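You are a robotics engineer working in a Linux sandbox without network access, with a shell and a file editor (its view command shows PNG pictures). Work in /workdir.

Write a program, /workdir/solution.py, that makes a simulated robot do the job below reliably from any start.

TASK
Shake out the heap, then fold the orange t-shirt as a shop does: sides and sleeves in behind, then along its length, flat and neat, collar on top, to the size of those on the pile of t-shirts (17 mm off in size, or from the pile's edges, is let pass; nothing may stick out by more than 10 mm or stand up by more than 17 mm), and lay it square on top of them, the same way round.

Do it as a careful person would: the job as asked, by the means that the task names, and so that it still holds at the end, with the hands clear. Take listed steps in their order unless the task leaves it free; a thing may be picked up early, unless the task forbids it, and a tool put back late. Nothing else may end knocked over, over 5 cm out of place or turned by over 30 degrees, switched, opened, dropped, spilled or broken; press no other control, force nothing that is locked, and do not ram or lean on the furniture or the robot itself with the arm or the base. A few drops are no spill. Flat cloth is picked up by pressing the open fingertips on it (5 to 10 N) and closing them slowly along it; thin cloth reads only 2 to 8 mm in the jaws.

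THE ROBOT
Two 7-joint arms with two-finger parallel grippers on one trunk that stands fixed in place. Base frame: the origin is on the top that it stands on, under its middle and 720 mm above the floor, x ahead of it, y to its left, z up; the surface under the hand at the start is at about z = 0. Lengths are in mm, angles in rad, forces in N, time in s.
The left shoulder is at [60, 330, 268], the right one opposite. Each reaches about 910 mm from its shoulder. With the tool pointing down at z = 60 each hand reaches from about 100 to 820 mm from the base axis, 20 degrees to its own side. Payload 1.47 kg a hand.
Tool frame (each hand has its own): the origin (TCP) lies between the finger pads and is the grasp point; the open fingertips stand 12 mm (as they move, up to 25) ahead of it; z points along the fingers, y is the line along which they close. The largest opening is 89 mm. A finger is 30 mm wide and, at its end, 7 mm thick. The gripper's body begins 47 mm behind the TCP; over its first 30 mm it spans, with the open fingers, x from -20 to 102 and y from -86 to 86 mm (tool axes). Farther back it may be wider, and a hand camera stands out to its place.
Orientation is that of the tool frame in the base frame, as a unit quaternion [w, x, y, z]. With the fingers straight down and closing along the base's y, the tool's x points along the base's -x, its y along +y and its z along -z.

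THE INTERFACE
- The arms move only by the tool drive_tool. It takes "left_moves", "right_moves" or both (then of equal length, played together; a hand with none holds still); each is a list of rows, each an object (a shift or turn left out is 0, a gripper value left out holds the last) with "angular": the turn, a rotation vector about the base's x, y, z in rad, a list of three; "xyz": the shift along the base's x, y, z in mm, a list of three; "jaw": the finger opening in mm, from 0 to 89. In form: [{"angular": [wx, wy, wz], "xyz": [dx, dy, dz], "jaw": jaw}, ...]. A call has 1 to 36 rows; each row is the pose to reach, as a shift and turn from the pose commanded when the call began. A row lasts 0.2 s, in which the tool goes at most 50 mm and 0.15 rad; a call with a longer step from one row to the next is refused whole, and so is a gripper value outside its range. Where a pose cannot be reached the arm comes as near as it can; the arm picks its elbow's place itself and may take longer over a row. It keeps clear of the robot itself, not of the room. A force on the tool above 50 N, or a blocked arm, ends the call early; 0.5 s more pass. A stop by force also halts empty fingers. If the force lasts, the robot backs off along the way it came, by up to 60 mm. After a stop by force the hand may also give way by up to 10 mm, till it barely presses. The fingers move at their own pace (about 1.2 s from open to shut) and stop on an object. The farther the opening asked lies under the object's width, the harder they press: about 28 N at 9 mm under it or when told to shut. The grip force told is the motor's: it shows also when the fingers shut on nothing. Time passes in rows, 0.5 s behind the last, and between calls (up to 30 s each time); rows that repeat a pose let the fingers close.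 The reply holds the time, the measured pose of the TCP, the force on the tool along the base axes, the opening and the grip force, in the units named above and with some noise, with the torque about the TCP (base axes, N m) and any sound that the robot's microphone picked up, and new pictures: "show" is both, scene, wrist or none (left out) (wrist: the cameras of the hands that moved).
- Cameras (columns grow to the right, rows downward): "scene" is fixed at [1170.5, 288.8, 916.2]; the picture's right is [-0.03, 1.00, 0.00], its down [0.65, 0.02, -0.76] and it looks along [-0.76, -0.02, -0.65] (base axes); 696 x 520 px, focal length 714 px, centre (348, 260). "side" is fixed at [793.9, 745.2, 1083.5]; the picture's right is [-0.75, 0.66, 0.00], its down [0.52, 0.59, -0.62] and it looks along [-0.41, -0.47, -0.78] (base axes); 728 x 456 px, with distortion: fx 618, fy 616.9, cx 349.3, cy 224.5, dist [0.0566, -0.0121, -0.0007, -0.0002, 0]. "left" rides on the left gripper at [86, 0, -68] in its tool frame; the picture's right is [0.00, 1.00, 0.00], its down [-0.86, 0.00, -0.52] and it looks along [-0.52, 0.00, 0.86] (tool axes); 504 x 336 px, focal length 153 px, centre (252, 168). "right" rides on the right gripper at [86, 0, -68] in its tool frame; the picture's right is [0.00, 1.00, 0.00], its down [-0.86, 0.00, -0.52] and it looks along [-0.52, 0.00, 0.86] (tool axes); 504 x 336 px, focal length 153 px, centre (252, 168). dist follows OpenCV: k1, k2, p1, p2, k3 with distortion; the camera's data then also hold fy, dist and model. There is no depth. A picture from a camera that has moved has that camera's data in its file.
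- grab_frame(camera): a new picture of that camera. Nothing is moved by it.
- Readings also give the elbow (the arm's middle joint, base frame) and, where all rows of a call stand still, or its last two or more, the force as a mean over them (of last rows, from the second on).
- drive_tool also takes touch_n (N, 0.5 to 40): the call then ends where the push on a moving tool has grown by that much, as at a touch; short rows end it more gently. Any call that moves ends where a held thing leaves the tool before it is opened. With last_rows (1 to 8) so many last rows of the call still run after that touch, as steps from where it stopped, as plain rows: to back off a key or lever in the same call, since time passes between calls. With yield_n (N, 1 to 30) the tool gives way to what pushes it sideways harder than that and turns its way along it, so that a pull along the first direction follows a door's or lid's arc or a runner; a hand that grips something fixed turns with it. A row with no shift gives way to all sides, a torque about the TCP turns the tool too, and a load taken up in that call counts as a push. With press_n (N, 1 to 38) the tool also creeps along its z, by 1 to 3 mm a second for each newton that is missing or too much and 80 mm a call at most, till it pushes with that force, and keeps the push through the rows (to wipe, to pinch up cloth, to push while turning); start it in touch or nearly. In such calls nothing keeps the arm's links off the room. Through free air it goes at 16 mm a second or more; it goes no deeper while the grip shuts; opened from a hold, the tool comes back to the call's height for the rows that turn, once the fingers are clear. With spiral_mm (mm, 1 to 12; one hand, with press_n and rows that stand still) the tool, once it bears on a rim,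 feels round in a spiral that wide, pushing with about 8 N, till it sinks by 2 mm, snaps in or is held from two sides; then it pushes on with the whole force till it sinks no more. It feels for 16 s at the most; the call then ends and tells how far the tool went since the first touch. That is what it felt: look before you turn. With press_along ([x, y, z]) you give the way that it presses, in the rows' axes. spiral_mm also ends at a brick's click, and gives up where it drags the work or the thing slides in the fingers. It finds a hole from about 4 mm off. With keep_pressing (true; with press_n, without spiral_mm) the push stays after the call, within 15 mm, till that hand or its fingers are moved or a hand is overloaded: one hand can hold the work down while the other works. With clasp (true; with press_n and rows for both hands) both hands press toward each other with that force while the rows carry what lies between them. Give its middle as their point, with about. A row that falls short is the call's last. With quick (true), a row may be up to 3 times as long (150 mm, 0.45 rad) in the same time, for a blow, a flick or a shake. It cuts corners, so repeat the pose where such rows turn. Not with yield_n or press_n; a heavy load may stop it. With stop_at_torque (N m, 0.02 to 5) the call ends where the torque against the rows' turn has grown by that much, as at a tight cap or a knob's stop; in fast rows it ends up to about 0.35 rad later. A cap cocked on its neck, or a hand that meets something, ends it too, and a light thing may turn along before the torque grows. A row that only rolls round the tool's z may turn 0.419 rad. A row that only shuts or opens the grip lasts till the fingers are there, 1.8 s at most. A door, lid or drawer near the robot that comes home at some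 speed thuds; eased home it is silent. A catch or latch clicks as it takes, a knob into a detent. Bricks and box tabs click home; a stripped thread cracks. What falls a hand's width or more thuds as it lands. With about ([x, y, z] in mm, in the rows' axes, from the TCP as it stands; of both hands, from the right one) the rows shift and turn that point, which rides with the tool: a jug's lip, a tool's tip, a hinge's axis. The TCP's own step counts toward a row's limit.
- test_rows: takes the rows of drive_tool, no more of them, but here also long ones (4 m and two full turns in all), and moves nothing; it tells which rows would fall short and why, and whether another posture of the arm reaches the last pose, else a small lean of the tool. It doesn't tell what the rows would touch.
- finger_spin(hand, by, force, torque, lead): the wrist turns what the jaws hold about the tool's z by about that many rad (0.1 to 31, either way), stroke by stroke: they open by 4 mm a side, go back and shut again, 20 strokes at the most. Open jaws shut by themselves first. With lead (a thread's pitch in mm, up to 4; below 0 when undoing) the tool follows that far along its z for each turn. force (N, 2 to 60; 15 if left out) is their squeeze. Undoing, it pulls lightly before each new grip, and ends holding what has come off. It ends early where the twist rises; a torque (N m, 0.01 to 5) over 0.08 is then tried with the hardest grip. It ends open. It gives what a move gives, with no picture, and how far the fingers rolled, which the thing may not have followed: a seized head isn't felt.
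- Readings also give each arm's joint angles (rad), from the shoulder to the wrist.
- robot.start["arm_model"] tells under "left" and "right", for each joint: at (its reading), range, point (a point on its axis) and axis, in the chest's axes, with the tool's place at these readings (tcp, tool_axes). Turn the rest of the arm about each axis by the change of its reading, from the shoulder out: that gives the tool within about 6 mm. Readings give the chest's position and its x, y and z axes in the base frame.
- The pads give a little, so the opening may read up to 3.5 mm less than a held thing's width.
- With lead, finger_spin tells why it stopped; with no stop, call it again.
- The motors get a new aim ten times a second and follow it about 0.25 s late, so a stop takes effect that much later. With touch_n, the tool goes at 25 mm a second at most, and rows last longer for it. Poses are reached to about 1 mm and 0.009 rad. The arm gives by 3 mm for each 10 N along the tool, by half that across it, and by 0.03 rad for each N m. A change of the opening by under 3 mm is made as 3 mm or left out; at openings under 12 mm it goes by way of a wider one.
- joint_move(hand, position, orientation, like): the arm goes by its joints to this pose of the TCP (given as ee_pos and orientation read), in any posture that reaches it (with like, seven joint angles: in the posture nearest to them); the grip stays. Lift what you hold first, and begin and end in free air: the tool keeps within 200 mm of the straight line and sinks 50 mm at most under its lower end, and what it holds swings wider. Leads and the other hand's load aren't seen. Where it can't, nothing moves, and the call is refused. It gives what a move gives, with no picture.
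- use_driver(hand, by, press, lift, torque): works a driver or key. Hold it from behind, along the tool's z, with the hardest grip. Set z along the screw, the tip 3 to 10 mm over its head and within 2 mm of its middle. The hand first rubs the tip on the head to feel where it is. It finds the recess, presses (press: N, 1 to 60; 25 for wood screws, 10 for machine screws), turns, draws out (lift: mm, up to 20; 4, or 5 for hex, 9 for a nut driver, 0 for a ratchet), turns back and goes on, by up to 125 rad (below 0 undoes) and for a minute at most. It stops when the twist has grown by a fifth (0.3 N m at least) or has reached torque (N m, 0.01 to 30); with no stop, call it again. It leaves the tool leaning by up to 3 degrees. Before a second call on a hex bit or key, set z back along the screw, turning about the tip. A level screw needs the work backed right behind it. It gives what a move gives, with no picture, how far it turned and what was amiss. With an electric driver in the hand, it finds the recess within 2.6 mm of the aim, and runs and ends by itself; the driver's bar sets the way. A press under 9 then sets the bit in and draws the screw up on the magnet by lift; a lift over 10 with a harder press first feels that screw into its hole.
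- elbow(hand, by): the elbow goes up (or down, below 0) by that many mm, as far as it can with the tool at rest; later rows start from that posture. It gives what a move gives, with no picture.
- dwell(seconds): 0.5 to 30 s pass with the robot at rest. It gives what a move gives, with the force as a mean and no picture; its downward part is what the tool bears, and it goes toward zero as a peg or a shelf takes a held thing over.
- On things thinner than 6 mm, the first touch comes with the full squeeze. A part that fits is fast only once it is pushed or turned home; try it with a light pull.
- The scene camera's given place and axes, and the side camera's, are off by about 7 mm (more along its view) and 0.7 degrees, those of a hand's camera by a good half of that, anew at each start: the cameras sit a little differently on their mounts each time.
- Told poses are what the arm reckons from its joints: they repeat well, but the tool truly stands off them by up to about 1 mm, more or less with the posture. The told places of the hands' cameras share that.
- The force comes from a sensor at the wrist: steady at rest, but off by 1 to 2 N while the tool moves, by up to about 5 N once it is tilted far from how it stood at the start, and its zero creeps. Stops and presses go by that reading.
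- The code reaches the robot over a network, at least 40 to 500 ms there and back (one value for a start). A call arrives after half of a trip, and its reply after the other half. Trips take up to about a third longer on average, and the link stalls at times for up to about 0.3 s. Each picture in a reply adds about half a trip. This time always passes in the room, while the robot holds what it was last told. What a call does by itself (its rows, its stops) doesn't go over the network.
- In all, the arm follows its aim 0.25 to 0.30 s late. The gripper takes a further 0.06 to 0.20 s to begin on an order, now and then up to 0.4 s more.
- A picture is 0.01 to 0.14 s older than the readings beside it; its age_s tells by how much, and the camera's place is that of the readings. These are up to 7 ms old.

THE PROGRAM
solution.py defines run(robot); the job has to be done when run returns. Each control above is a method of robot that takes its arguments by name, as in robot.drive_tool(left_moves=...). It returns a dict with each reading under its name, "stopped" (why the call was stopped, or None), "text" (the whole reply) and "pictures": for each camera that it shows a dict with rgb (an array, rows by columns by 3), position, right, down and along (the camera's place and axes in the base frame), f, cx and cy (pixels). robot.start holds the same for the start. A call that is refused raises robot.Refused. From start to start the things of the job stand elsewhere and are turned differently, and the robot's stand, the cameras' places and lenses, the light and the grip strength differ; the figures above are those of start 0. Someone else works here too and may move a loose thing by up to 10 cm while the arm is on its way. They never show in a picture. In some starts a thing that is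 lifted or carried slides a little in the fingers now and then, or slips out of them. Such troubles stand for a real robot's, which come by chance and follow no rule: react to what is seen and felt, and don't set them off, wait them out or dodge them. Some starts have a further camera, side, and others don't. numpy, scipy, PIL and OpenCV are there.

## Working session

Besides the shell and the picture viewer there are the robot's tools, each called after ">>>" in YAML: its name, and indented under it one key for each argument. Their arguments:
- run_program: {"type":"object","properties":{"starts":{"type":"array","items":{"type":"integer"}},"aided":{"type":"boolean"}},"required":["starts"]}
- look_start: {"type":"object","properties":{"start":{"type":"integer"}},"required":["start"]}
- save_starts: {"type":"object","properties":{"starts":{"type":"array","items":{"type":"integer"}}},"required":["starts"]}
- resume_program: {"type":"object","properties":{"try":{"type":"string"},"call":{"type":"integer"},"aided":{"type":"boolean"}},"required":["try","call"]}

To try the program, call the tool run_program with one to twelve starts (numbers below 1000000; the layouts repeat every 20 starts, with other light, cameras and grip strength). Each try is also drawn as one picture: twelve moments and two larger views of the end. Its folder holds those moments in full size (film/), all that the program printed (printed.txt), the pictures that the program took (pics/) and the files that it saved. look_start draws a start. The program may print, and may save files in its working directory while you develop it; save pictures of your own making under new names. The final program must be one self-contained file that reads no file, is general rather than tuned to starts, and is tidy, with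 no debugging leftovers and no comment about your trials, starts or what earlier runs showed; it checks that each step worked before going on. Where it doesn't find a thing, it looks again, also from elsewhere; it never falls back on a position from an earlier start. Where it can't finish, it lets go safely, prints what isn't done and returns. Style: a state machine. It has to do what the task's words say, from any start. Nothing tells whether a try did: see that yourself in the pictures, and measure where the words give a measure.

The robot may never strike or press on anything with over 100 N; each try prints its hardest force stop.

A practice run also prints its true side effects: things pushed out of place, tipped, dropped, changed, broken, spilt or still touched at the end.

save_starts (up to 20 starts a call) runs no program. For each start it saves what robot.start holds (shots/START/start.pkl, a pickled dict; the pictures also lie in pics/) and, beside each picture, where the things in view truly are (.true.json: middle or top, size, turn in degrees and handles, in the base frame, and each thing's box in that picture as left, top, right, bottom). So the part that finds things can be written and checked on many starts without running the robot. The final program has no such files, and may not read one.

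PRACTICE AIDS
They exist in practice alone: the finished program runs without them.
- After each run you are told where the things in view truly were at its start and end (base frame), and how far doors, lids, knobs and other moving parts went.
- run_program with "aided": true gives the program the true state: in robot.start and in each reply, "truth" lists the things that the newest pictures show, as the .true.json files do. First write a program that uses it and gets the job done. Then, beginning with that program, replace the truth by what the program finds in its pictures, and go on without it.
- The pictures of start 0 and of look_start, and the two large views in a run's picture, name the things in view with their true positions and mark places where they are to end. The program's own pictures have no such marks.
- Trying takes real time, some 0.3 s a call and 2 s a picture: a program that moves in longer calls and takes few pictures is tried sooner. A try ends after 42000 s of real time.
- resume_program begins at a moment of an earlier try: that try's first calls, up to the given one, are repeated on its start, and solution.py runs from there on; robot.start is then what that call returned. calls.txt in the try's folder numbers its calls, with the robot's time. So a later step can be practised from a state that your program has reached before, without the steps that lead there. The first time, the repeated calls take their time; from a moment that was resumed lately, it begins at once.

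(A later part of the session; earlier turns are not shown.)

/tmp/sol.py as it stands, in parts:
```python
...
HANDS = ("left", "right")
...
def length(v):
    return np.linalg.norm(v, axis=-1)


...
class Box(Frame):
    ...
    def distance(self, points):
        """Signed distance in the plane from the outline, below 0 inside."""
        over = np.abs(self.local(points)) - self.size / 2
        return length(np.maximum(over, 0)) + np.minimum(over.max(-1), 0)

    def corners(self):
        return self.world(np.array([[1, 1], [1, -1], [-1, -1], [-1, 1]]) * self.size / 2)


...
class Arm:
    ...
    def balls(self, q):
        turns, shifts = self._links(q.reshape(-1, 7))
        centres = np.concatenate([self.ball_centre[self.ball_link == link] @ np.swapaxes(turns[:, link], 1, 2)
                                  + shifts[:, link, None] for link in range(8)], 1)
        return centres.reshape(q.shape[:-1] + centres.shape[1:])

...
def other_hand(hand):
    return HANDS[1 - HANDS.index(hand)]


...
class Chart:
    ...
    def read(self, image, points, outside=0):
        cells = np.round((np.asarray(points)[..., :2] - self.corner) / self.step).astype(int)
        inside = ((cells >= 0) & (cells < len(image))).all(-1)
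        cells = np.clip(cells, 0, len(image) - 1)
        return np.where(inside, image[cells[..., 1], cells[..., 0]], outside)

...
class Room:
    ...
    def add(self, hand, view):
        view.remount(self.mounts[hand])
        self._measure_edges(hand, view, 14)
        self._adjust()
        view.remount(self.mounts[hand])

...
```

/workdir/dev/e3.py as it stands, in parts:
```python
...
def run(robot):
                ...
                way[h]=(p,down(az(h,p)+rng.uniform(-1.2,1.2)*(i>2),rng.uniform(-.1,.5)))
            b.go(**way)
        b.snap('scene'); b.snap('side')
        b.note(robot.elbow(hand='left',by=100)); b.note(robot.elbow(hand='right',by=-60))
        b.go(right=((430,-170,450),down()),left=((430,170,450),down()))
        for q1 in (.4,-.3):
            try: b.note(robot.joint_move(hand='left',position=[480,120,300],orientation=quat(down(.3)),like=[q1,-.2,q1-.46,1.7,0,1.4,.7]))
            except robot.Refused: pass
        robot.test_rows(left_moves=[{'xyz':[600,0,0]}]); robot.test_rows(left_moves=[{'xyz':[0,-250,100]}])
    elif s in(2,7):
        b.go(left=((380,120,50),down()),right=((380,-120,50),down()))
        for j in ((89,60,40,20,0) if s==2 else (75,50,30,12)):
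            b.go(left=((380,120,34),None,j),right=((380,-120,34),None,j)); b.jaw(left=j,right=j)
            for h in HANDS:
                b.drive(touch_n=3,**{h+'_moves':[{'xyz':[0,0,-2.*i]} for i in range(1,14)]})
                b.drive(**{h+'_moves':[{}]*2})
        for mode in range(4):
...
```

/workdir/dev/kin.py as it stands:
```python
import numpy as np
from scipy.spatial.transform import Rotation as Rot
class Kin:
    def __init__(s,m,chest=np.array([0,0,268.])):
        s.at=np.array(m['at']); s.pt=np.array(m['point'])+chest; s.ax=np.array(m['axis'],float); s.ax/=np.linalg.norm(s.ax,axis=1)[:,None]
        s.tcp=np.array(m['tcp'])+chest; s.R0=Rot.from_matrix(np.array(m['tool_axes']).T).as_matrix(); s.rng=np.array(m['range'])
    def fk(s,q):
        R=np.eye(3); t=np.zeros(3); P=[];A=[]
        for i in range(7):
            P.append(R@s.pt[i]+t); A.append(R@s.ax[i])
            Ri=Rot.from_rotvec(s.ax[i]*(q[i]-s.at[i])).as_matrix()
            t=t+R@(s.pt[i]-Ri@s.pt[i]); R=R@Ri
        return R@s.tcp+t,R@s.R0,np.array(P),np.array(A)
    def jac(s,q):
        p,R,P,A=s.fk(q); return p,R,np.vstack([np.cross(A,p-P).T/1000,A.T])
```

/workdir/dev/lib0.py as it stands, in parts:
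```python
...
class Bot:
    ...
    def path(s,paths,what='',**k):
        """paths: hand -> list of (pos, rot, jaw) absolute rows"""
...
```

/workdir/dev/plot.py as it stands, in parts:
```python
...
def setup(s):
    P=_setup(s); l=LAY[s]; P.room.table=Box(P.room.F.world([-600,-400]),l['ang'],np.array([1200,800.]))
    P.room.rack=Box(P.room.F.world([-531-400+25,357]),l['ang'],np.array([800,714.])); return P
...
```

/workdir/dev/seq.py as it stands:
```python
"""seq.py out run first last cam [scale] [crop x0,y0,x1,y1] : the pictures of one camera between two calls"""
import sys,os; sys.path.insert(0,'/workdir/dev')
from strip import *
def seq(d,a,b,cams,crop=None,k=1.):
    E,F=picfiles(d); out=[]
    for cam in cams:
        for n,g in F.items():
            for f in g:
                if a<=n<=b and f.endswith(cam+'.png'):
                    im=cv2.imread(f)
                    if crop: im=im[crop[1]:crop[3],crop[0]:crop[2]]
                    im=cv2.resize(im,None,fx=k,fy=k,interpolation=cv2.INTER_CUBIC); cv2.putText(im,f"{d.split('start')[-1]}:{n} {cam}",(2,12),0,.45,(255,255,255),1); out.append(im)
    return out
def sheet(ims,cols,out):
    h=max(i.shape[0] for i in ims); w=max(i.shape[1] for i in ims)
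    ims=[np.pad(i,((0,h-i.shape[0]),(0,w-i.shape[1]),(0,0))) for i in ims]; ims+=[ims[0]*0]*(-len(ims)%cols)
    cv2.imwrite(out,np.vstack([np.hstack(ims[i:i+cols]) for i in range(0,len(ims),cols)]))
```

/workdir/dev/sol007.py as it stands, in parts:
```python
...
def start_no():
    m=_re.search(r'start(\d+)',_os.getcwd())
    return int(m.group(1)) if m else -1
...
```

```bash
cd /workdir; python3 - <<'E'
import json
for s,n in((29,134),(29,135),(22,107)):
  for l in open(f'runs/010_start{s}/log.jsonl'):
    e=json.loads(l)
    if e['n']==n and e['call']=='drive_tool':
        print(e['r']['text'][520:].replace('\n',' | ')); print([k for k in e['r']])
E
cat src/d_see.py
```

```text
[1.269, 0.829, 0.045, 1.255, -0.045, 1.049, -1.609] | right_elbow: [133.0, -89.1, 427.1] | right hand out of reach, approached as far as the arm can: row 3 (row 3: the arm would meet the robot's body; short by 7.0 mm and 0.0 rad) | left joints allow a turn about the tool's z of: [2.967, -3.316] | right joints allow a turn about the tool's z of: [5.061, -1.571] | chest position: [0.0, 0.1, 267.9] | chest axes: [[1.0, 0.0, 0.0], [0.0, 1.0, 0.0], [0.0, 0.0, 1.0]]
['stopped', 'text', 't', 'left_ee_pos', 'left_orientation', 'left_wrist_force', 'left_torque', 'left_width', 'left_gripper_force', 'left_joint angles', 'left_elbow', 'right_ee_pos', 'right_orientation', 'right_wrist_force', 'right_torque', 'right_width', 'right_gripper_force', 'right_joint angles', 'right_elbow', 'right hand out of reach, approached as far as the arm can', "left joints allow a turn about the tool's z of", "right joints allow a turn about the tool's z of", 'chest position', 'chest axes', 'truth', 'pics']
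 0.03, -0.01] | right_width: 36.5 | right_gripper_force: 0.2 | right_joint angles: [1.267, 0.843, 0.045, 1.26, -0.047, 1.031, -1.607] | right_elbow: [133.0, -86.8, 424.0] | left joints allow a turn about the tool's z of: [2.967, -3.316] | right joints allow a turn about the tool's z of: [5.061, 0.0] | chest position: [0.0, 0.1, 267.9] | chest axes: [[1.0, 0.0, 0.0], [0.0, 1.0, 0.0], [0.0, 0.0, 1.0]]
['stopped', 'text', 't', 'left_ee_pos', 'left_orientation', 'left_wrist_force', 'left_mean force', 'left_torque', 'left_width', 'left_gripper_force', 'left_joint angles', 'left_elbow', 'right_ee_pos', 'right_orientation', 'right_wrist_force', 'right_mean force', 'right_torque', 'right_width', 'right_gripper_force', 'right_joint angles', 'right_elbow', "left joints allow a turn about the tool's z of", "right joints allow a turn about the tool's z of", 'chest position', 'chest axes', 'truth', 'pics']
s: [0.775, -0.798, 0.185, 3.025, 0.0, 1.365, -0.339] | right_elbow: [-71.1, -443.8, 510.0] | left joints allow a turn about the tool's z of: [3.316, -4.189] | right joints allow a turn about the tool's z of: [2.967, -0.873] | chest position: [-0.1, -0.2, 268.1] | chest axes: [[1.0, 0.0, 0.0], [0.0, 1.0, 0.0], [0.0, 0.0, 1.0]] | hardest press of base, trunk or arm so far: 58 N | stops so far: 2 | stopped in row 4 (right hand): the arm was blocked (arm near the robot's body); the commanded pose is now the measured one
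['stopped', 'text', 't', 'left_ee_pos', 'left_orientation', 'left_wrist_force', 'left_torque', 'left_width', 'left_gripper_force', 'left_joint angles', 'left_elbow', 'right_ee_pos', 'right_orientation', 'right_wrist_force', 'right_torque', 'right_width', 'right_gripper_force', 'right_joint angles', 'right_elbow', "left joints allow a turn about the tool's z of", "right joints allow a turn about the tool's z of", 'chest position', 'chest axes', 'hardest press of base, trunk or arm so far', 'stops so far', 'stopped in row 4 (right hand)', 'truth', 'pics']

# ---------------------------------------------------------------- seeing

FLOOR_Z = -720.0
PILE_TOP = 42.0
ORANGE = 0.41            # redness half way between the table's and the shirt's


class Camera:
    """The place and lens with which a picture was taken."""

    def __init__(self, picture):
        self.told = {name: value for name, value in picture.items() if name != "rgb"}
        self.remount(np.zeros(6))

    def remount(self, error):
        """Corrects the camera's told place by a shift and a turn in its own axes."""
        axes = np.array([self.told[name] for name in ("right", "down", "along")], float)
        self.position = np.array(self.told["position"], float) + error[:3] @ axes
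        self.axes = Rotation.from_rotvec(error[3:]).as_matrix() @ axes

    def project(self, points):
        p = self.told
        local = (np.asarray(points, np.float32) - self.position.astype(np.float32)) @ self.axes.T.astype(np.float32)
        flat = local[..., :2] / np.maximum(local[..., 2:], 1.0)
        seen = local[..., 2] > 1.0
        if p.get("dist") is not None:
            k1, k2, p1, p2, k3 = p["dist"]
            x, y, r2 = flat[..., 0], flat[..., 1], np.minimum((flat ** 2).sum(-1), 4)
            flat = flat * (1 + r2 * (k1 + r2 * (k2 + r2 * k3)))[..., None] + np.stack(
                [2 * p1 * x * y + p2 * (r2 + 2 * x * x), p1 * (r2 + 2 * y * y) + 2 * p2 * x * y], -1)
            seen &= r2 < 1.5
        pixels = flat * np.float32([p["f"], p.get("fy") or p["f"]]) + np.float32([p["cx"] - 0.5, p["cy"] - 0.5])
        return np.where(seen[..., None], np.clip(pixels, -10, 5000), -10).astype(np.float32)

    def on_table(self, pixels):
        """Where the rays of a hand camera's pixels meet the table's plane."""
        p = self.told
        rays = at_height((pixels - [p["cx"] - 0.5, p["cy"] - 0.5]) / p["f"], 1.0) @ self.axes
        return self.position[:2] - rays[:, :2] * self.position[2] / rays[:, 2:]


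class View(Camera):
    """A picture, sorted by colour against the table's green."""

    def __init__(self, picture):
        super().__init__(picture)
        rgb = cv2.GaussianBlur(np.asarray(picture["rgb"], np.float32), (0, 0), 0.6) + 4
        red, blue = np.log(rgb[..., 0] / rgb[..., 1]), np.log(rgb[..., 2] / rgb[..., 1])
        green = (red < -0.12) & (blue < 0) & (blue > -0.5) & (rgb[..., 1] > 50)
        cast = (np.median(red[green]), np.median(blue[green])) if green.sum() > 1500 else (-0.26, -0.23)
        red, blue, lit = red - cast[0], blue - cast[1], rgb.max(-1) > 42
        self.greenness = rgb[..., 1] - rgb[..., 0]
        self.brightness = rgb.mean(-1)
        self.redness = np.where(lit, red + 0.5 * blue, 0.2).astype(np.float32)
        self.table = lit & (red < 0.13) & (np.abs(blue) < 0.2) & (red + blue < 0.24)
        self.yellow = lit & (red > 0.15) & (blue < -0.3) & (self.redness < 0.3)
        self.pale = (rgb.max(-1) > 90) & (red > 0.12) & (blue < -0.04) & (self.redness < 0.36)
        self.grey = lit & (red > 0.14) & (blue > 0.06) & (self.redness < ORANGE)

    def sample(self, image, pixels, outside=0.0):
        return cv2.remap(np.asarray(image, np.float32), pixels, None, cv2.INTER_LINEAR, borderValue=outside)


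class Chart:
    """A square grid on a level plane, on which pictures are laid as seen from straight above."""

    def __init__(self, centre, reach, step):
        self.corner, self.step = np.asarray(centre, float) - reach, step
        ticks = np.arange(0, 2 * reach, step, dtype=np.float32)
        self.points = np.stack(np.meshgrid(ticks, ticks), -1) + self.corner.astype(np.float32)

    def read(self, image, points, outside=0):
        cells = np.round((np.asarray(points)[..., :2] - self.corner) / self.step).astype(int)
        inside = ((cells >= 0) & (cells < len(image))).all(-1)
        cells = np.clip(cells, 0, len(image) - 1)
        return np.where(inside, image[cells[..., 1], cells[..., 0]], outside)

    def disc(self, mm):
        return cv2.getStructuringElement(cv2.MORPH_ELLIPSE, (2 * int(mm / self.step) + 1,) * 2)

    def opened(self, mask, mm):
        return cv2.morphologyEx(mask.astype(np.uint8), cv2.MORPH_OPEN, self.disc(mm)) > 0

    def closed(self, mask, mm):
        return cv2.morphologyEx(mask.astype(np.uint8), cv2.MORPH_CLOSE, self.disc(mm)) > 0

    def blob(self, mask):
        """The largest patch of a mask with its holes filled, and its outline; None if there is none."""
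        contours, _ = cv2.findContours(mask.astype(np.uint8), cv2.RETR_EXTERNAL, cv2.CHAIN_APPROX_NONE)
        contour = max(contours, key=cv2.contourArea, default=None)
        if contour is None or cv2.contourArea(contour) * self.step ** 2 < 2000:
            return None
        filled = cv2.drawContours(np.zeros(mask.shape, np.uint8), [contour], -1, 1, -1) > 0
        return Patch(self, filled, contour[:, 0] * self.step + self.corner)


@dataclass
class Patch:
    """A thing's shape from above."""
    chart: Chart
    mask: np.ndarray
    outline: np.ndarray
    print_mask: np.ndarray = None

    @property
    def area(self):
        return self.mask.sum() * self.chart.step ** 2

    @property
    def centre(self):
        return self.chart.points[self.mask].mean(0).astype(float)

    @property
    def print_area(self):
        return self.print_mask.sum() * self.chart.step ** 2

    def covers(self, points):
        return self.chart.read(self.mask, points) > 0

    def extent(self, frame, stations, axis, sign):
        """How far the shape reaches along one of a frame's axes, at stations on the other; NaN where it is absent."""
        ticks = np.arange(-600, 600, 1.0)
        local = np.stack(np.broadcast_arrays(ticks * sign, np.asarray(stations, float)[:, None]), -1)
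        inside = self.covers(frame.world(local[..., ::-1] if axis else local))
        return np.where(inside.any(1), sign * (ticks[-1 - inside[:, ::-1].argmax(1)] + 0.5), np.nan)


def fit_line(stations, values):
    """Offset and slope of a line through most of the values."""
    stations, values = np.asarray(stations, float)[np.isfinite(values)], values[np.isfinite(values)]
    if len(values) < 3:
        raise Setback("an edge of the shirt is not to be seen")
    i, j = np.triu_indices(len(values), max(1, len(values) // 4))
    slope = np.median((values[j] - values[i]) / (stations[j] - stations[i]))
    return np.median(values - slope * stations), slope


def square_up(patch, angle):
    """The rectangle of a folded shirt, from its two long edges and its ends."""
    frame = Frame(patch.centre, angle)
    for _ in range(2):
        ahead = frame.local(patch.outline)[:, 0]
        stations = np.linspace(ahead.min() + 25, ahead.max() - 45, 20)
        (left, left_slope), (right, right_slope) = (fit_line(stations, patch.extent(frame, stations, 1, s)) for s in (1, -1))
        frame = Frame(frame.world([0, (left + right) / 2]), frame.angle + np.arctan((left_slope + right_slope) / 2))
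    across = np.linspace(-0.4, 0.4, 33) * (left - right)
    front = np.nanpercentile(patch.extent(frame, across, 0, 1), 92)
    back = np.nanmedian(patch.extent(frame, across, 0, -1))
    return Box(frame.world([(front + back) / 2, 0]), frame.angle, np.array([front - back, left - right]))


def collar_sign(patch, box):
    """Above 0 if the neck and the sloping shoulders are at the box's front end, below 0 if at its back."""
    across = np.linspace(-0.44, 0.44, 23) * box.size[1]
    ends = [sign * patch.extent(box, across, 0, sign) for sign in (1, -1)]
    neck, middle, shoulder = (np.abs(np.abs(across) / box.size[1] - share) < 0.05 for share in (0.27, 0.0, 0.44))
    front, back = (2 * np.nanmean(end[neck]) - np.nanmean(end[middle]) - np.nanmean(end[shoulder]) for end in ends)
    return front - back


def find_pile(view, near):
    """The pile as a box that points where its collars point."""
    chart = Chart(near, 260, 1.0)
    pixels = view.project(at_height(chart.points, PILE_TOP - 8))
    top = chart.blob(chart.opened(view.sample(view.yellow, pixels) > 0.5, 4))
    if top is None or not 20000 < top.area < 70000:
        return None
    _, (a, b), degrees = cv2.minAreaRect(top.outline.astype(np.float32))
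    angle = np.radians(degrees) + (np.pi / 2 if b > a else 0)
    box = square_up(top, angle)
    box = square_up(top, box.angle + (np.pi if collar_sign(top, box) < 0 else 0))
    box.top = PILE_TOP
    return box if top.area > 0.86 * box.size.prod() and 1.08 < box.size[0] / box.size[1] < 1.4 else None


def find_shirt(views, table, pile, near, reach=480, z=3.0, step=1.5):
    """The orange shirt on the table, from the first view; the others fill in what it can't see
    and cut off what stands up and so hides the table behind it."""
    chart = Chart(near, reach, step)
    shape = chart.points.shape[:2]
    cloth, pale, known, bare = (np.zeros(shape, bool) for _ in range(4))
    for view in views:
        pixels = view.project(at_height(chart.points, z))
        own_cloth, own_pale = view.sample(view.redness, pixels) > ORANGE, view.sample(view.pale, pixels) > 0.5
        own_bare = view.sample(view.table, pixels) > 0.5
        cloth |= own_cloth & ~known
        pale |= own_pale & ~known
        known |= chart.closed(own_cloth | own_pale | own_bare, 5)
        bare |= cv2.erode(own_bare.astype(np.uint8), chart.disc(5 + z / 2)) > 0
    cloth &= (table.distance(chart.points) < -3) & ~bare
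    pale = chart.opened(pale & chart.closed(cloth, 30) & (pile.distance(chart.points) > 25), 3)
    patch = chart.blob(chart.opened(cloth | chart.closed(cloth | pale, 3) & (cv2.dilate(pale.astype(np.uint8), chart.disc(6)) > 0), 3))
    if patch is not None:
        patch.print_mask = pale & patch.mask
    return patch


class Room:
    """The table's outline, the furniture beside it, and the hand cameras' true places on their mounts."""

    def __init__(self, views):
        self.mounts = {hand: np.zeros(6) for hand in HANDS}
        self.edge_points = []
        self.table = self._rough_table([view for _, view in views])
        for reach in (45, 20):
            self.edge_points = []
            for hand, view in views:
                self._measure_edges(hand, view, reach)
            self._adjust()
            for hand, view in views:
                view.remount(self.mounts[hand])
        self.chart = Chart([200, 0], 1100, 10.0)
        self.furniture = ndimage.distance_transform_edt(~self._find_furniture([view for _, view in views]), 10.0) - 5

    def furniture_distance(self, points):
        cells = np.moveaxis((points[..., :2] - self.chart.corner) / self.chart.step, -1, 0)
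        return ndimage.map_coordinates(self.furniture, cells[::-1], order=1, mode="nearest")

    def add(self, hand, view):
        view.remount(self.mounts[hand])
        self._measure_edges(hand, view, 14)
        self._adjust()
        view.remount(self.mounts[hand])

    @staticmethod
    def _rough_table(views):
        chart = Chart([0, 0], 1300, 6.0)
        green, other = (np.zeros(chart.points.shape[:2]) for _ in range(2))
        for view in views:
            pixels = view.project(at_height(chart.points, 0))
            green += view.sample(view.table, pixels)
            other += view.sample(view.redness > ORANGE, pixels)
        top = chart.blob(chart.opened((green > 0.5) & (green > other), 20))
        if top is None:
            raise Setback("the table is not to be seen")
        edge = top.outline[chart.read(cv2.dilate(other, chart.disc(20)), top.outline) > 0.5]

        def rectangle(angle):
            local = Frame(np.zeros(2), angle).local(top.outline)
            low, high = np.percentile(local, [2, 98], 0)
            return Box(Frame(np.zeros(2), angle).world((low + high) / 2), angle, high - low)

        return max(map(rectangle, np.radians(np.arange(0, 90, 0.5))),
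                   key=lambda box: np.exp(-(box.distance(edge) / 15) ** 2).sum())

    def _sides(self, spacing):
        """For each side of the table: its number, points along it, and the way out."""
        corners = self.table.corners()
        for side, (a, b) in enumerate(zip(corners, np.roll(corners, -1, 0))):
            yield side, np.linspace(a, b, int(length(b - a) / spacing) + 1), left_of(unit(b - a))

    def _measure_edges(self, hand, view, reach):
        across = np.arange(-reach - 12, reach + 13.0)
        for side, points, outward in self._sides(20):
            points = points[2:-2][length(points[2:-2] - view.position[:2]) < 1.4 * view.position[2]]
            if len(points) == 0:
                continue
            pixels = view.project(at_height(points[:, None] + across[:, None] * outward, 0))
            profile = view.sample(view.greenness, pixels, np.nan)
            inner, outer = profile[:, :7].mean(1), profile[:, -7:].mean(1)
            clean = ((view.sample(view.table, pixels)[:, :7].min(1) > 0.9) & np.isfinite(profile).all(1)
                     & (view.sample(view.redness, pixels)[:, -7:].min(1) > ORANGE))
            share = np.clip((profile - outer[:, None]) / np.maximum(inner - outer, 1)[:, None], 0.2, 0.8)
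            crossing = across[0] - 0.5 + ((share - 0.2) / 0.6).sum(1)
            if clean.sum() < 8:
                continue
            stations = length(points - points[0])
            offset, slope = fit_line(stations[clean], crossing[clean])
            straight = clean & (np.abs(crossing - offset - slope * stations) < 1.5)
            if straight.sum() >= max(8, 0.6 * clean.sum()) and abs(slope) < 0.04:
                ends = np.flatnonzero(straight)[[0, -1]]
                found = points[ends] + (offset + slope * stations[ends, None]) * outward
                self.edge_points.append((hand, Camera(view.told), side, view.project(at_height(found, 0)).astype(float)))

    def _adjust(self):
        """Fits the table's sides and both mounts so that all pictures agree on the table's edges."""
        outward = self.table.angle + np.array([0, -0.5, 1, 0.5]) * np.pi
        offsets = direction(outward) @ self.table.origin + self.table.size[[0, 1, 0, 1]] / 2
        spread = np.tile([3.0] * 3 + [0.006] * 3, 2)

        def misses(x):
            found = []
            for hand, camera, side, pixels in self.edge_points:
                camera.remount((x[5:] * spread).reshape(2, 6)[HANDS.index(hand)])
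                normal = direction(outward[side] + x[4] / 500)
                found.append((camera.on_table(pixels) @ normal - offsets[side] - x[side]) / 1.2)
            found = np.concatenate(found + [[]])
            return np.concatenate([x[5:], x[:5] / 100, found / (1 + found ** 2 / 4) ** 0.25])

        guess = np.concatenate([np.zeros(5), np.concatenate([self.mounts[hand] for hand in HANDS]) / spread])
        x = least_squares(misses, guess, max_nfev=12).x
        misses(x)
        self.mounts = dict(zip(HANDS, (x[5:] * spread).reshape(2, 6)))
        reach, angle = offsets + x[:4], self.table.angle + x[4] / 500
        middle = Frame(np.zeros(2), angle).world([(reach[0] - reach[2]) / 2, (reach[3] - reach[1]) / 2])
        self.table = Box(middle, angle, np.array([reach[0] + reach[2], reach[1] + reach[3]]))

    def _find_furniture(self, views):
        """Everything beyond those stretches of the table's edge beside which no picture shows the floor,
        and a hand's width more, since furniture overhangs its feet."""
        blocked = np.zeros(self.chart.points.shape[:2], bool)
        away = np.arange(20, 400, 20.0)
        for _, points, outward in self._sides(10):
            free = np.zeros(len(points), bool)
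            floor = at_height(points[:, None] + away[:, None] * outward, FLOOR_Z)
            for view in views:
                pixels = view.project(floor)
                passing = view.position + (floor - view.position) * view.position[2] / (view.position[2] - FLOOR_Z)
                redness = view.sample(view.redness, pixels, np.nan)
                visible = (self.table.distance(passing) > 12) & np.isfinite(redness)
                free |= (visible.sum(1) >= 4) & (((redness > ORANGE) & visible).sum(1) > 0.75 * visible.sum(1))
            free = ndimage.minimum_filter(ndimage.median_filter(free, 9, mode="nearest"), 21, mode="nearest")
            offset = self.chart.points - points[0]
            place = np.round(offset @ unit(points[-1] - points[0]) / length(points[1] - points[0])).astype(int)
            blocked |= (offset @ outward > 0) & ~free[np.clip(place, 0, len(free) - 1)] & (place >= 0) & (place < len(free))
        return blocked
```

```bash
cd /workdir; cat dev/env.py; cat dev/study.py | head -60; cat dev/plot.py; cat /tmp/u.py 2>/dev/null | head -50; head -30 dev/caps.py
```

```text
import sys,json,pickle,time,glob; sys.path.insert(0,'/workdir/dev')
import numpy as np
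LAY={int(k):v for k,v in json.load(open('/workdir/dev/layouts.json')).items()}
def source(parts='abc'):
    return ''.join(open(f).read() for f in sorted(glob.glob('/workdir/src/?_*.py')) if f.split('/')[-1][0] in parts)
import sys; sys.path.insert(0,'dev')
from env import *; exec(source('abc'))
class Room:
    def __init__(s,l):
        s.F=Frame(np.array(l['corner']),l['ang'])
        s.table=Box(s.F.world([-800,-400]),l['ang'],np.array([1600,800.]))
        s.rack=Box(s.F.world([-520-400,400]),l['ang'],np.array([800,800.]))
    def furniture_distance(s,p): return s.rack.distance(p)
W,L,FW=318,440,189
def world(o,ang,a,b): return o+np.asarray(a)[...,None]*direction(ang)+np.asarray(b)[...,None]*left_of(direction(ang))
def lay(o,ang):
    return [track(key(world(o,ang,L+15,s*145),L,ang,free=1),key(world(o,ang,15,s*145),3,ang,free=1)) for s in(1,-1)]
def side(o,ang,s):
    out=[]
    for a,b in((20,148),(365,205)):
        h=b-94
        out.append(track(key(world(o,ang,a,s*b),60,ang+np.pi/2),key(world(o,ang,a,s*b),3,ang+np.pi/2),key(world(o,ang,a,s*94),h*.8,ang+np.pi/2),key(world(o,ang,a,s*(94-h)),10,ang+np.pi/2)))
    return out
def half(o,ang,D):
    return [track(key(world(o,ang,12,s*70),3,ang),key(world(o,ang,12-D,s*70),15,ang),key(world(o,ang,L/2-D,s*70),190,ang,free=1),key(world(o,ang,L-25-D,s*70),20,ang,free=1)) for s in(1,-1)]
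def packet(o,ang,D,pile):
    t=wrap(pile.angle-(ang+np.pi)); e=ang+t
    return [track(key(world(o,ang,L-20-D,s*70),3,ang),key(world(o,ang,L/2-D,s*70),230,ang,free=1),key(pile.world([-115,-s*70]),290,e,free=1),key(pile.world([100,-s*70]),50,e,free=1)) for s in(1,-1)]
def cloth_cost(o,ang,room,pile):
    def pts(A,B): 
        a,b=np.meshgrid(A,B); return world(o[:,None],ang[:,None],a.ravel(),b.ravel())
    def robot(p): return np.minimum(np.minimum(length(p-[60,330]),length(p-[60,-330]))-66,length(p-[5,0])-50)
    strip=pts(np.linspace(0,L,16),[-94,-30,30,94]); flap=pts(np.linspace(0,L-20,16),[-159,159]); sl=pts([300,360,420],[-225,225]); gr=np.concatenate([pts([20],[-148,148]),pts([365],[-200,200])],1)
    m=lambda x:np.maximum(x,0).max(1)
    hard=m(5-pile.distance(strip))+m(room.table.distance(strip)+10)+m(5-robot(np.concatenate([strip,flap,gr],1)))+m(room.table.distance(gr)+8)+m(25-pile.distance(gr))
    soft=.25*m(-pile.distance(flap))+.25*m(room.table.distance(flap))+.15*m(-pile.distance(sl))+.15*m(room.table.distance(sl))+.2*m(-robot(sl))
    return hard,soft

def why(P,plan):
    out=[]; B={}
    for h,q,f in zip(plan.hands,plan.postures,plan.turns):
        arm=P.arms[h]; b=arm.balls(q); B[h]=b; mv=arm.ball_link>=2; c,r,fi=b[:,mv],arm.radii[mv],arm.is_finger[mv]; bot=c[...,2]-r
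        g=dict(joint=arm.joint_room(q)-6,self=arm.self_gap(b)-15,post=ball_gap(c,r,*P.post)-12,room=np.maximum(P.room.furniture_distance(c)-r-10,bot-FURNITURE_TOP)[:,arm.ball_link[mv]>2].min(-1))
        gap=np.maximum(P.pile.distance(c)-r,bot-P.pile.top); g['pile']=np.where(fi,4*gap+40,2*gap-4).min(-1); g['table']=np.where(fi,np.inf,2*bot-4).min(-1)
        for k,v in g.items():
            if v.min()<10: i=v.argmin(); out.append(f"{h[0]}{int(f)} {k} {v.min():.0f}@{i}/{len(v)} p{np.round(arm.pose(q[i:i+1])[0][0]).tolist()} q{np.round(q[i],1).tolist()}".replace('.0,',',').replace(', ',','))
    for h in HANDS: B.setdefault(h,P.arms[h].balls(plan.starts[h]))
    v=P.between_arms(B)
    if v.min()<10: out.append(f'arms {v.min():.0f}@{v.argmin()}/{len(v)}')
    return f'{plan.margin:.0f} {[h[0]+str(int(f)) for h,f in zip(plan.hands,plan.turns)]} '+' ; '.join(out)
def setup(s):
    l=LAY[s]; d=pickle.load(open(f'shots/{s}/start.pkl','rb')); P=Planner(d); P.room=Room(l)
    c=(np.array(l['pile'])*.5+np.array(l['grey'])*.5); P.pile=Box(c,np.radians(l['pyaw']+90),np.array([235.,202]),42); return P
import sys; sys.path.insert(0,'/workdir/dev')
exec(open('/workdir/dev/study.py').read()); R0=Room; exec(source('defg')); Room=R0
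_setup=setup
def setup(s):
    P=_setup(s); l=LAY[s]; P.room.table=Box(P.room.F.world([-600,-400]),l['ang'],np.array([1200,800.]))
    P.room.rack=Box(P.room.F.world([-531-400+25,357]),l['ang'],np.array([800,714.])); return P
SH=np.array([[0,159],[265,159],[265,180],[315,233],[390,160],[440,52],[412,0]]); SH=np.vstack([SH,SH[-2::-1]*[1,-1]])
def draw(P,frames=(),pts=(),k=.36,title=''):
    px=lambda p:np.round(np.stack([(620-np.asarray(p)[...,1])*k,(880-np.asarray(p)[...,0])*k],-1)).astype('i4')
    im=np.full((int(1130*k),int(1240*k),3),255,'u1')
    cv2.fillPoly(im,[px(P.room.table.corners())],(170,220,170)); cv2.fillPoly(im,[px(P.room.rack.corners())],(120,150,190)); cv2.fillPoly(im,[px(P.pile.corners())],(60,220,240))
    cv2.arrowedLine(im,tuple(map(int,px(P.pile.origin))),tuple(map(int,px(P.pile.world([90,0])))),(0,0,0),1)
    for c,r in(((60,330),63),((60,-330),63),((0,0),46),((-48,0),26)): cv2.circle(im,tuple(map(int,px(c))),int(r*k),(60,60,60),-1)
    for c in((60,330),(60,-330)): cv2.circle(im,tuple(map(int,px(c))),int(700*k),(150,150,150),1)
    for F,col in zip(frames,[(0,60,220),(200,0,0),(160,0,160),(0,120,0)]*9):
        cv2.polylines(im,[px(F.world(SH))],True,col,1,cv2.LINE_AA)
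    for p in pts: cv2.circle(im,tuple(map(int,px(p))),2,(0,0,0),-1)
    cv2.putText(im,title,(3,14),0,.5,(0,0,0),1); return im
def sheet(ims,out,n=4):
    ims=list(ims)
    while len(ims)%n: ims.append(ims[0]*0+255)
    cv2.imwrite(out,np.vstack([np.hstack(ims[i:i+n]) for i in range(0,len(ims),n)]))
exec(open('/workdir/dev/plot.py').read())
def why(P,plan):
    out=[]; B={h:P.arms[h].balls(q) for h,q in plan.starts.items()}; K=np.array(list(plan.keys.values())); c=np.maximum(steps_between(K),1)
    for h,k in plan.keys.items():
        m,_,b=P.rate(h,k[None],c); B[h]=b[0]; m=m[0]; at=np.interp(np.arange(len(m)),np.concatenate([[0],np.cumsum(c)]),np.arange(len(c)+1))
        for j,n in enumerate('joint self post table room pile miss'.split()):
            if m[:,j].min()<4: out.append(f'{h[0]}:{n} {m[:,j].min():.0f}@{at[m[:,j].argmin()]:.1f}')
    v=P.between_arms(B)
    if v.min()<4: out.append(f'arms {v.min():.0f}@{at[v.argmin()]:.1f}')
    return f"{plan.margin:.0f}/{plan.cost:.0f} {''.join(h[0] for h in plan.keys)} "+' '.join(out)
PL={1:(567,-98,141),8:(563,-84,144),5:(589,7,174),6:(480,29,168),17:(533,-84,144),4:(495,74,168),13:(464,-43,126),2:(332,159,276),0:(604,233,186)}
if __name__=='__main__':
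  for s in map(int,sys.argv[1:]):
    P=setup(s); F=Frame(np.array(PL[s][:2],float),np.radians(PL[s][2])); size=np.array([228.,183]); print('==',s,'pile',np.round(P.pile.origin),round(np.degrees(P.pile.angle)))
    def show(name,jobs,**k):
        t=time.time(); p0,_=P.best_plan(jobs,tries=0,**k); p,n=P.best_plan(jobs,**k); print('  ',name,'raw',round(p0.margin),'eased',why(P,p),f'job{n} {time.time()-t:.1f}s')
    for side in SIDES: show(f'side{side}',[[flap_track(F,np.array([a,side*b]),side*91.5) for a,b in((34,159),(315,228))]])
    for D in (0,100,200):
        show(f'half{D}',[hem_over_tracks(F,[[0.,71],[0.,-71]],440,D)])
        packet = Box(F.world([440 - D - size[0] / 2, 0]), F.angle, size)
        show('   open',stack_jobs(packet,P.pile,[[100,66],[100,-66]],np.pi),orders=[HANDS])
        show('   fold',stack_jobs(packet,P.pile,[[-114,66],[-114,-66]],0.),orders=[HANDS])
import sys; sys.path.insert(0,'dev')
from kin import *; from geo import *; from mont import *; import showlog
# (link, a, b, radius) at zero joint angles, relative to the shoulder, y toward the robot's middle
CAPS=[(0,(0,0,-268),(0,0,-110),47),(1,(0,0,-110),(0,0,0),48),(1,(0,-12,0),(0,40,0),50),
(2,(0,80,0),(0,72,100),42),(2,(0,72,100),(0,0,140),42),(2,(0,0,140),(0,0,240),44),
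(3,(0,0,240),(52,0,293),44),(3,(52,10,293),(52,-40,293),45),
(4,(52,-68,293),(-25,-55,370),38),(4,(-25,-55,370),(-25,0,430),40),(4,(-25,0,430),(-25,0,520),40),
(5,(-25,0,520),(-25,55,590),36),(5,(-25,55,590),(-25,55,635),36),
(6,(-25,20,635),(-25,-25,635),42),(6,(-25,0,635),(-101,0,635),40),(6,(-101,0,635),(-101,0,740),40)]
def frames(K,q):
    R=np.eye(3); t=np.zeros(3); F=[(R,t)]
    for i in range(7):
        Ri=Rot.from_rotvec(K.ax[i]*(q[i]-K.at[i])).as_matrix()
        t=t+R@(K.pt[i]-Ri@K.pt[i]); R=R@Ri; F.append((R,t))
    return F
def caps(K,q,h):
    F0=frames(K,np.zeros(7)); F=frames(K,q); sg=-1 if h=='left' else 1; out=[]
    for l,a,b,r in CAPS:
        w=[F[l][0]@F0[l][0].T@(K.pt[0]+np.array(x)*[1,sg,1]-F0[l][1])+F[l][1] for x in(a,b)]
        out.append((w[0],w[1],r))
    p,R,_,_=K.fk(q)
    for a,b,r in [((0,0,-150),(0,0,-130),42),((0,-30,-80),(0,30,-80),40),((-35,0,-100),(-35,0,-80),25),((30,0,-120),(88,0,-75),22),((0,-55,-55),(0,55,-55),20)]:
        out.append((p+R@a,p+R@b,r))
    return out
def draw(p,cs,im,col):
    m=np.zeros(im.shape[:2],np.uint8)
    for a,b,r in cs:
        for t in np.linspace(0,1,8):
            uv,d=project(p,a+(b-a)*t)
            if d>r*1.5 and abs(uv).max()<3000: cv2.circle(m,(int(uv[0]),int(uv[1])),int(r*p['f']/d),255,-1)
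```

```bash
cd /workdir; cat > /tmp/ev.py <<'E'
exec(open('/workdir/dev/plot.py').read())
import re
def gaps(P,q):
    B={h:P.arms[h].balls(np.array(q[h])) for h in HANDS}; out=[]
    for h in HANDS:
        a=P.arms[h]; o=other_hand(h)
        for name,c,r,lk in(('own',B[h][a.ball_link<=2],a.radii[a.ball_link<=2],a.ball_link[a.ball_link<=2]),('other',B[o],P.arms[o].radii,P.arms[o].ball_link),('post',*P.post,np.arange(99))):
            m=a.ball_link>=(6 if name=='own' else 2); idx=np.flatnonzero(m); d=length(B[h][m][:,None]-c)-a.radii[m][:,None]-r; i,j=np.unravel_index(d.argmin(),d.shape)
            if d.min()<45: out.append(f'{h[0]} link{a.ball_link[idx[i]]}#{idx[i]-len(a.radii)} {name}{lk[j]} {d.min():.0f} at {np.round(B[h][idx[i]]).astype(int).tolist()}')
    return out
for f in sorted(glob.glob('runs/0*/log.jsonl')):
    s=int(re.search(r'start(\d+)',f).group(1)); P=None; seen=set()
    for l in open(f):
        e=json.loads(l)
        if e['call'] in('say','test_rows'): continue
        r=e['r']; msg=[k+':'+str(v) for k,v in r.items() if 'out of reach' in k]+([r['stopped']] if 'blocked' in (r.get('stopped') or '') else [])
        if msg and 'left_joint angles' in r and msg[0][:60] not in seen:
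            seen.add(msg[0][:60]); P=P or setup(s%20)
            print(f[5:-10],e['n'],msg[0].replace('approached as far as the arm can','').replace('the commanded pose is now the measured one','')[:150]); print('     ',gaps(P,{h:r[h+'_joint angles'] for h in HANDS}))
E
python3 /tmp/ev.py
```

```text
006_start0 16 right hand out of reach, :row 9 (row 9: the arm is stretched; short by 20.0 mm and 0.017 rad)
      []
006_start0 19 left hand out of reach, :row 1
      []
006_start1 19 left hand out of reach, :row 1
      []
006_start13 19 left hand out of reach, :row 1
      []
006_start14 16 right hand out of reach, :row 12 (row 12: the arm is stretched; short by 14.0 mm and 0.035 rad)
      []
006_start14 19 left hand out of reach, :row 1
      []
006_start2 53 stopped in row 1 (left hand): the arm was blocked (hand on the other arm); 
      ['l link7#-4 other7 -1 at [386, 23, 160]', 'r link7#-3 other7 -1 at [386, -25, 159]']
006_start2 54 left hand out of reach, :row 2 (row 2: the arm would meet the other arm; short by 13.0 mm and 0.0 rad)
      ['l link7#-4 other7 -2 at [390, 22, 155]', 'r link7#-3 other7 -2 at [390, -25, 155]']
006_start3 19 left hand out of reach, :row 1
      []
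006_start4 19 left hand out of reach, :row 1
      []
006_start7 47 stopped in row 1 (left hand): the arm was blocked (hand on the other arm); 
      ['l link7#-4 other7 -2 at [383, 22, 162]', 'r link7#-3 other7 -2 at [383, -24, 161]']
006_start7 48 left hand out of reach, :row 2 (row 2: the arm would meet the other arm; short by 18.0 mm and 0.0 rad)
      ['l link7#-4 other7 -2 at [390, 21, 156]', 'r link7#-3 other7 -2 at [390, -25, 154]']
007_start0 57 stopped in row 8 (left hand): the arm was blocked; 
      []
007_start0 58 stopped in row 2 (left hand): the arm was blocked (upper arm on something outside); 
      []
007_start0 96 left hand out of reach, :row 4 (row 4: the arm would meet the robot's body; short by 4.0 mm and 0.035 rad)
      ['l link7#-2 own0 32 at [143, 280, 32]']
010_start22 71 stopped in row 32 (left hand): the arm was blocked (upper arm on something outside); 
      []
010_start22 107 stopped in row 4 (right hand): the arm was blocked (arm near the robot's body); 
      ['r link7#-1 own0 33 at [126, -257, 103]']
010_start22 108 right hand out of reach, :row 1 (row 1: the arm would meet the robot's body; short by 5.0 mm and 0.0 rad)
      ['r link7#-1 own0 33 at [126, -257, 102]']
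010_start27 84 stopped in row 3 (left hand): the arm was blocked (arm near the other arm); 
      ['l link2#-32 other6 25 at [56, 256, 314]', 'r link6#-13 other2 25 at [158, 218, 285]']
010_start27 90 stopped (left hand): the arm was blocked (upper arm on something outside); 
      []
010_start29 134 right hand out of reach, :row 3 (row 3: the arm would meet the robot's body; short by 7.0 mm and 0.0 rad)
      ['r link7#-5 other0 26 at [160, 328, 156]']
010_start31 58 left hand out of reach, :row 12 (row 12: the arm would meet the robot's body; short by 11.0 mm and 0.035 rad)
      ['l link7#-2 own1 12 at [117, 278, 288]']
010_start42 68 stopped in row 3 (left hand): the arm was blocked (upper arm on something outside); 
      []
010_start42 172 left hand out of reach, :row 4 (row 4: the arm would meet the other arm; short by 19.0 mm and 0.017 rad)
      ['l link6#-12 other2 31 at [234, -328, 324]', 'r link2#-30 other6 31 at [129, -312, 381]']
```

```bash
cd /workdir; cat > /tmp/ev2.py <<'E'
exec(open('/workdir/dev/plot.py').read())
import re
for f in sorted(glob.glob('runs/0*/log.jsonl')):
    s=int(re.search(r'start(\d+)',f).group(1)); P=setup(s%20); a=P.arms['left']; best=(999,)
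    for l in open(f):
        e=json.loads(l)
        if e['call'] in('say','test_rows') or 'left_joint angles' not in e['r']: continue
        r=e['r']; q=np.array(r['left_joint angles']); B=a.balls(q); m=(a.ball_link>=1)
        d=np.hypot(np.maximum(P.room.rack.distance(B),0),np.maximum(B[:,2]-291,0))-a.radii; d[~m]=999; i=d.argmin()
        txt=(round(d[i]),e['n'],'link',int(a.ball_link[i]),int(i),np.round(B[i]).astype(int).tolist(),np.round(q[:4],2).tolist())
        if 'outside' in (r.get('stopped') or '') or (r.get('stopped') or '').endswith('was blocked; the commanded pose is now the measured one'):
            if e['n'] not in(91,92,93,94,95): print('BLOCK',f[5:-10],*txt)
        elif d[i]<best[0]: best=txt
    if best[0]<40: print('  free',f[5:-10],*best)
print(LAY[2],LAY[0],np.round(setup(2).room.rack.corners()))
E
python3 /tmp/ev2.py
```

```text
  free 006_start0 20 10 link 1 4 [57, 341, 268] [-0.28, -0.28, 0.67, 2.45]
  free 006_start2 33 60 link 1 4 [58, 342, 268] [-0.16, -0.26, 0.64, 2.62]
  free 006_start3 20 21 link 1 4 [60, 342, 268] [-0.02, -0.19, 0.36, 1.59]
  free 006_start7 17 54 link 1 4 [57, 341, 268] [-0.27, -0.3, 0.75, 2.62]
BLOCK 007_start0 23 57 link 1 4 [67, 339, 268] [0.65, -0.78, -0.33, 1.91]
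BLOCK 007_start0 23 58 link 1 4 [67, 339, 268] [0.65, -0.78, -0.33, 1.92]
  free 007_start0 20 87 link 1 4 [60, 342, 268] [-0.02, 0.17, 0.06, 2.05]
  free 007_start13 27 57 link 7 34 [614, 323, 112] [-0.14, 0.4, 0.04, 2.17]
  free 007_start2 32 2 link 1 4 [62, 342, 268] [0.17, -0.23, 0.02, 1.59]
BLOCK 010_start22 34 71 link 1 4 [54, 340, 268] [-0.54, 0.86, 1.0, 2.07]
  free 010_start22 32 2 link 1 4 [62, 342, 268] [0.17, -0.23, 0.03, 1.59]
BLOCK 010_start27 19 90 link 1 4 [68, 339, 268] [0.7, -0.76, 0.04, 2.24]
  free 010_start27 16 2 link 1 4 [62, 342, 268] [0.17, -0.23, 0.03, 1.59]
  free 010_start29 25 140 link 5 23 [409, 311, 303] [0.17, 0.31, 0.09, 2.31]
  free 010_start35 37 57 link 4 15 [322, 449, 368] [2.67, -0.97, -2.13, 1.71]
BLOCK 010_start42 34 68 link 1 4 [54, 340, 268] [-0.54, 0.86, 1.01, 2.06]
  free 010_start42 32 2 link 1 4 [62, 342, 268] [0.17, -0.23, 0.02, 1.59]
  free 010_start47 16 2 link 1 4 [62, 342, 268] [0.15, -0.23, 0.04, 1.59]
{'corner': [819.0, 416.0], 'ang': -0.0109, 'pile': [664.0, 16.0], 'pyaw': 2.0, 'grey': [670.0, 26.0], 'gyaw': -1.0, 'heap': [658.0, 272.0], 'own': [[683.0, 196.0, 1.0], [656.0, 264.0, 1.0], [741.0, 345.0, 1.0], [598.0, 199.0, 1.0]], 'neck': [658.0, 359.0, 5.0]} {'corner': [607.0, 417.0], 'ang': 0.0095, 'pile': [435.0, -16.0], 'pyaw': -2.0, 'grey': [445.0, -5.0], 'gyaw': -5.0, 'heap': [413.0, 303.0], 'own': [[420.0, 224.0, 1.0], [410.0, 296.0, 1.0], [511.0, 355.0, 1.0], [338.0, 246.0, 1.0]], 'neck': [434.0, 387.0, 5.0]} [[ 321. 1135.]
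 [ 313.  422.]
 [-487.  430.]
 [-479. 1144.]]
```

```bash
cd /workdir; cat > /tmp/ev3.py <<'E'
exec(open('/workdir/dev/plot.py').read())
for f,s,n in(('007_start0',0,57),('010_start22',2,71),('010_start27',7,90),('010_start42',2,68)):
    P=setup(s); a=P.arms['left']
    for l in open(f'runs/{f}/log.jsonl'):
        e=json.loads(l)
        if e['n']==n and e['call']!='say':
            r=e['r']; B=a.balls(np.array(r['left_joint angles'])); m=(a.ball_link>=1)&(a.ball_link<=3)
            print(f,r['left_elbow'],'rack edge y',np.round(P.room.rack.corners()[1])); print('  ',[(int(k),*map(int,b)) for k,b in zip(a.ball_link[m],B[m])])
E
python3 /tmp/ev3.py; python3 - <<'E'
import cv2,numpy as np
a=cv2.imread('/workdir/runs/010_start27/film/11_267s.png'); b=cv2.imread('/workdir/runs/010_start22/film/06_185s.png') if 0 else None
import glob
fs=sorted(glob.glob('/workdir/runs/010_start27/pics/*_s*.png')); print(fs[-3:],fs[:2])
E
```

```text
007_start0 [-66.0, 447.0, 511.0] rack edge y [101. 412.]
   [(1, 59, 329, 208), (1, 67, 339, 268), (1, 41, 305, 268), (2, 13, 269, 268), (2, -10, 291, 301), (2, -35, 314, 335), (2, -30, 361, 360), (2, -38, 386, 381), (2, -46, 410, 403), (3, -69, 432, 448), (3, -67, 439, 479), (3, -65, 446, 510)]
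010_start22 [289.2, 415.8, 438.1] rack edge y [313. 422.]
   [(1, 59, 329, 208), (1, 53, 340, 268), (1, 75, 304, 268), (2, 98, 264, 268), (2, 128, 285, 299), (2, 157, 307, 330), (2, 159, 354, 352), (2, 171, 379, 372), (2, 183, 404, 391), (3, 226, 420, 423), (3, 257, 418, 430), (3, 288, 416, 438)]
010_start27 [-67.8, 434.0, 515.8] rack edge y [306. 408.]
   [(1, 60, 329, 207), (1, 67, 339, 267), (1, 40, 306, 267), (2, 11, 271, 267), (2, -11, 294, 302), (2, -35, 318, 336), (2, -28, 364, 361), (2, -34, 389, 383), (2, -40, 414, 405), (3, -64, 433, 451), (3, -66, 433, 483), (3, -67, 434, 515)]
010_start42 [289.1, 415.9, 437.9] rack edge y [313. 422.]
   [(1, 59, 329, 208), (1, 53, 340, 268), (1, 75, 304, 268), (2, 99, 264, 268), (2, 128, 286, 299), (2, 157, 307, 330), (2, 159, 355, 352), (2, 171, 379, 372), (2, 183, 404, 391), (3, 226, 420, 423), (3, 257, 418, 430), (3, 288, 416, 438)]
['/workdir/runs/010_start27/pics/091_scene.png', '/workdir/runs/010_start27/pics/097_scene.png', '/workdir/runs/010_start27/pics/103_scene.png'] ['/workdir/runs/010_start27/pics/000_scene.png', '/workdir/runs/010_start27/pics/000_side.png']
```

```bash
cd /workdir; ls runs/010_start27/pics | head -20; python3 - <<'E'
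import sys; sys.path.insert(0,'/workdir/dev')
from seq import *
d='runs/010_start27'
ims=[cv2.imread(f) for f in sorted(glob.glob(d+'/pics/000_s*.png'))]+seq(d,1,17,['left'],None,1.4)[:4]
sheet(ims,3,'view/a.png')
E
```

```text
000_left.json
000_left.png
000_right.json
000_right.png
000_scene.json
000_scene.png
000_side.json
000_side.png
005_left.json
005_left.png
006_right.json
006_right.png
010_left.json
010_left.png
011_right.json
011_right.png
016_left.json
016_left.png
017_right.json
017_right.png
```

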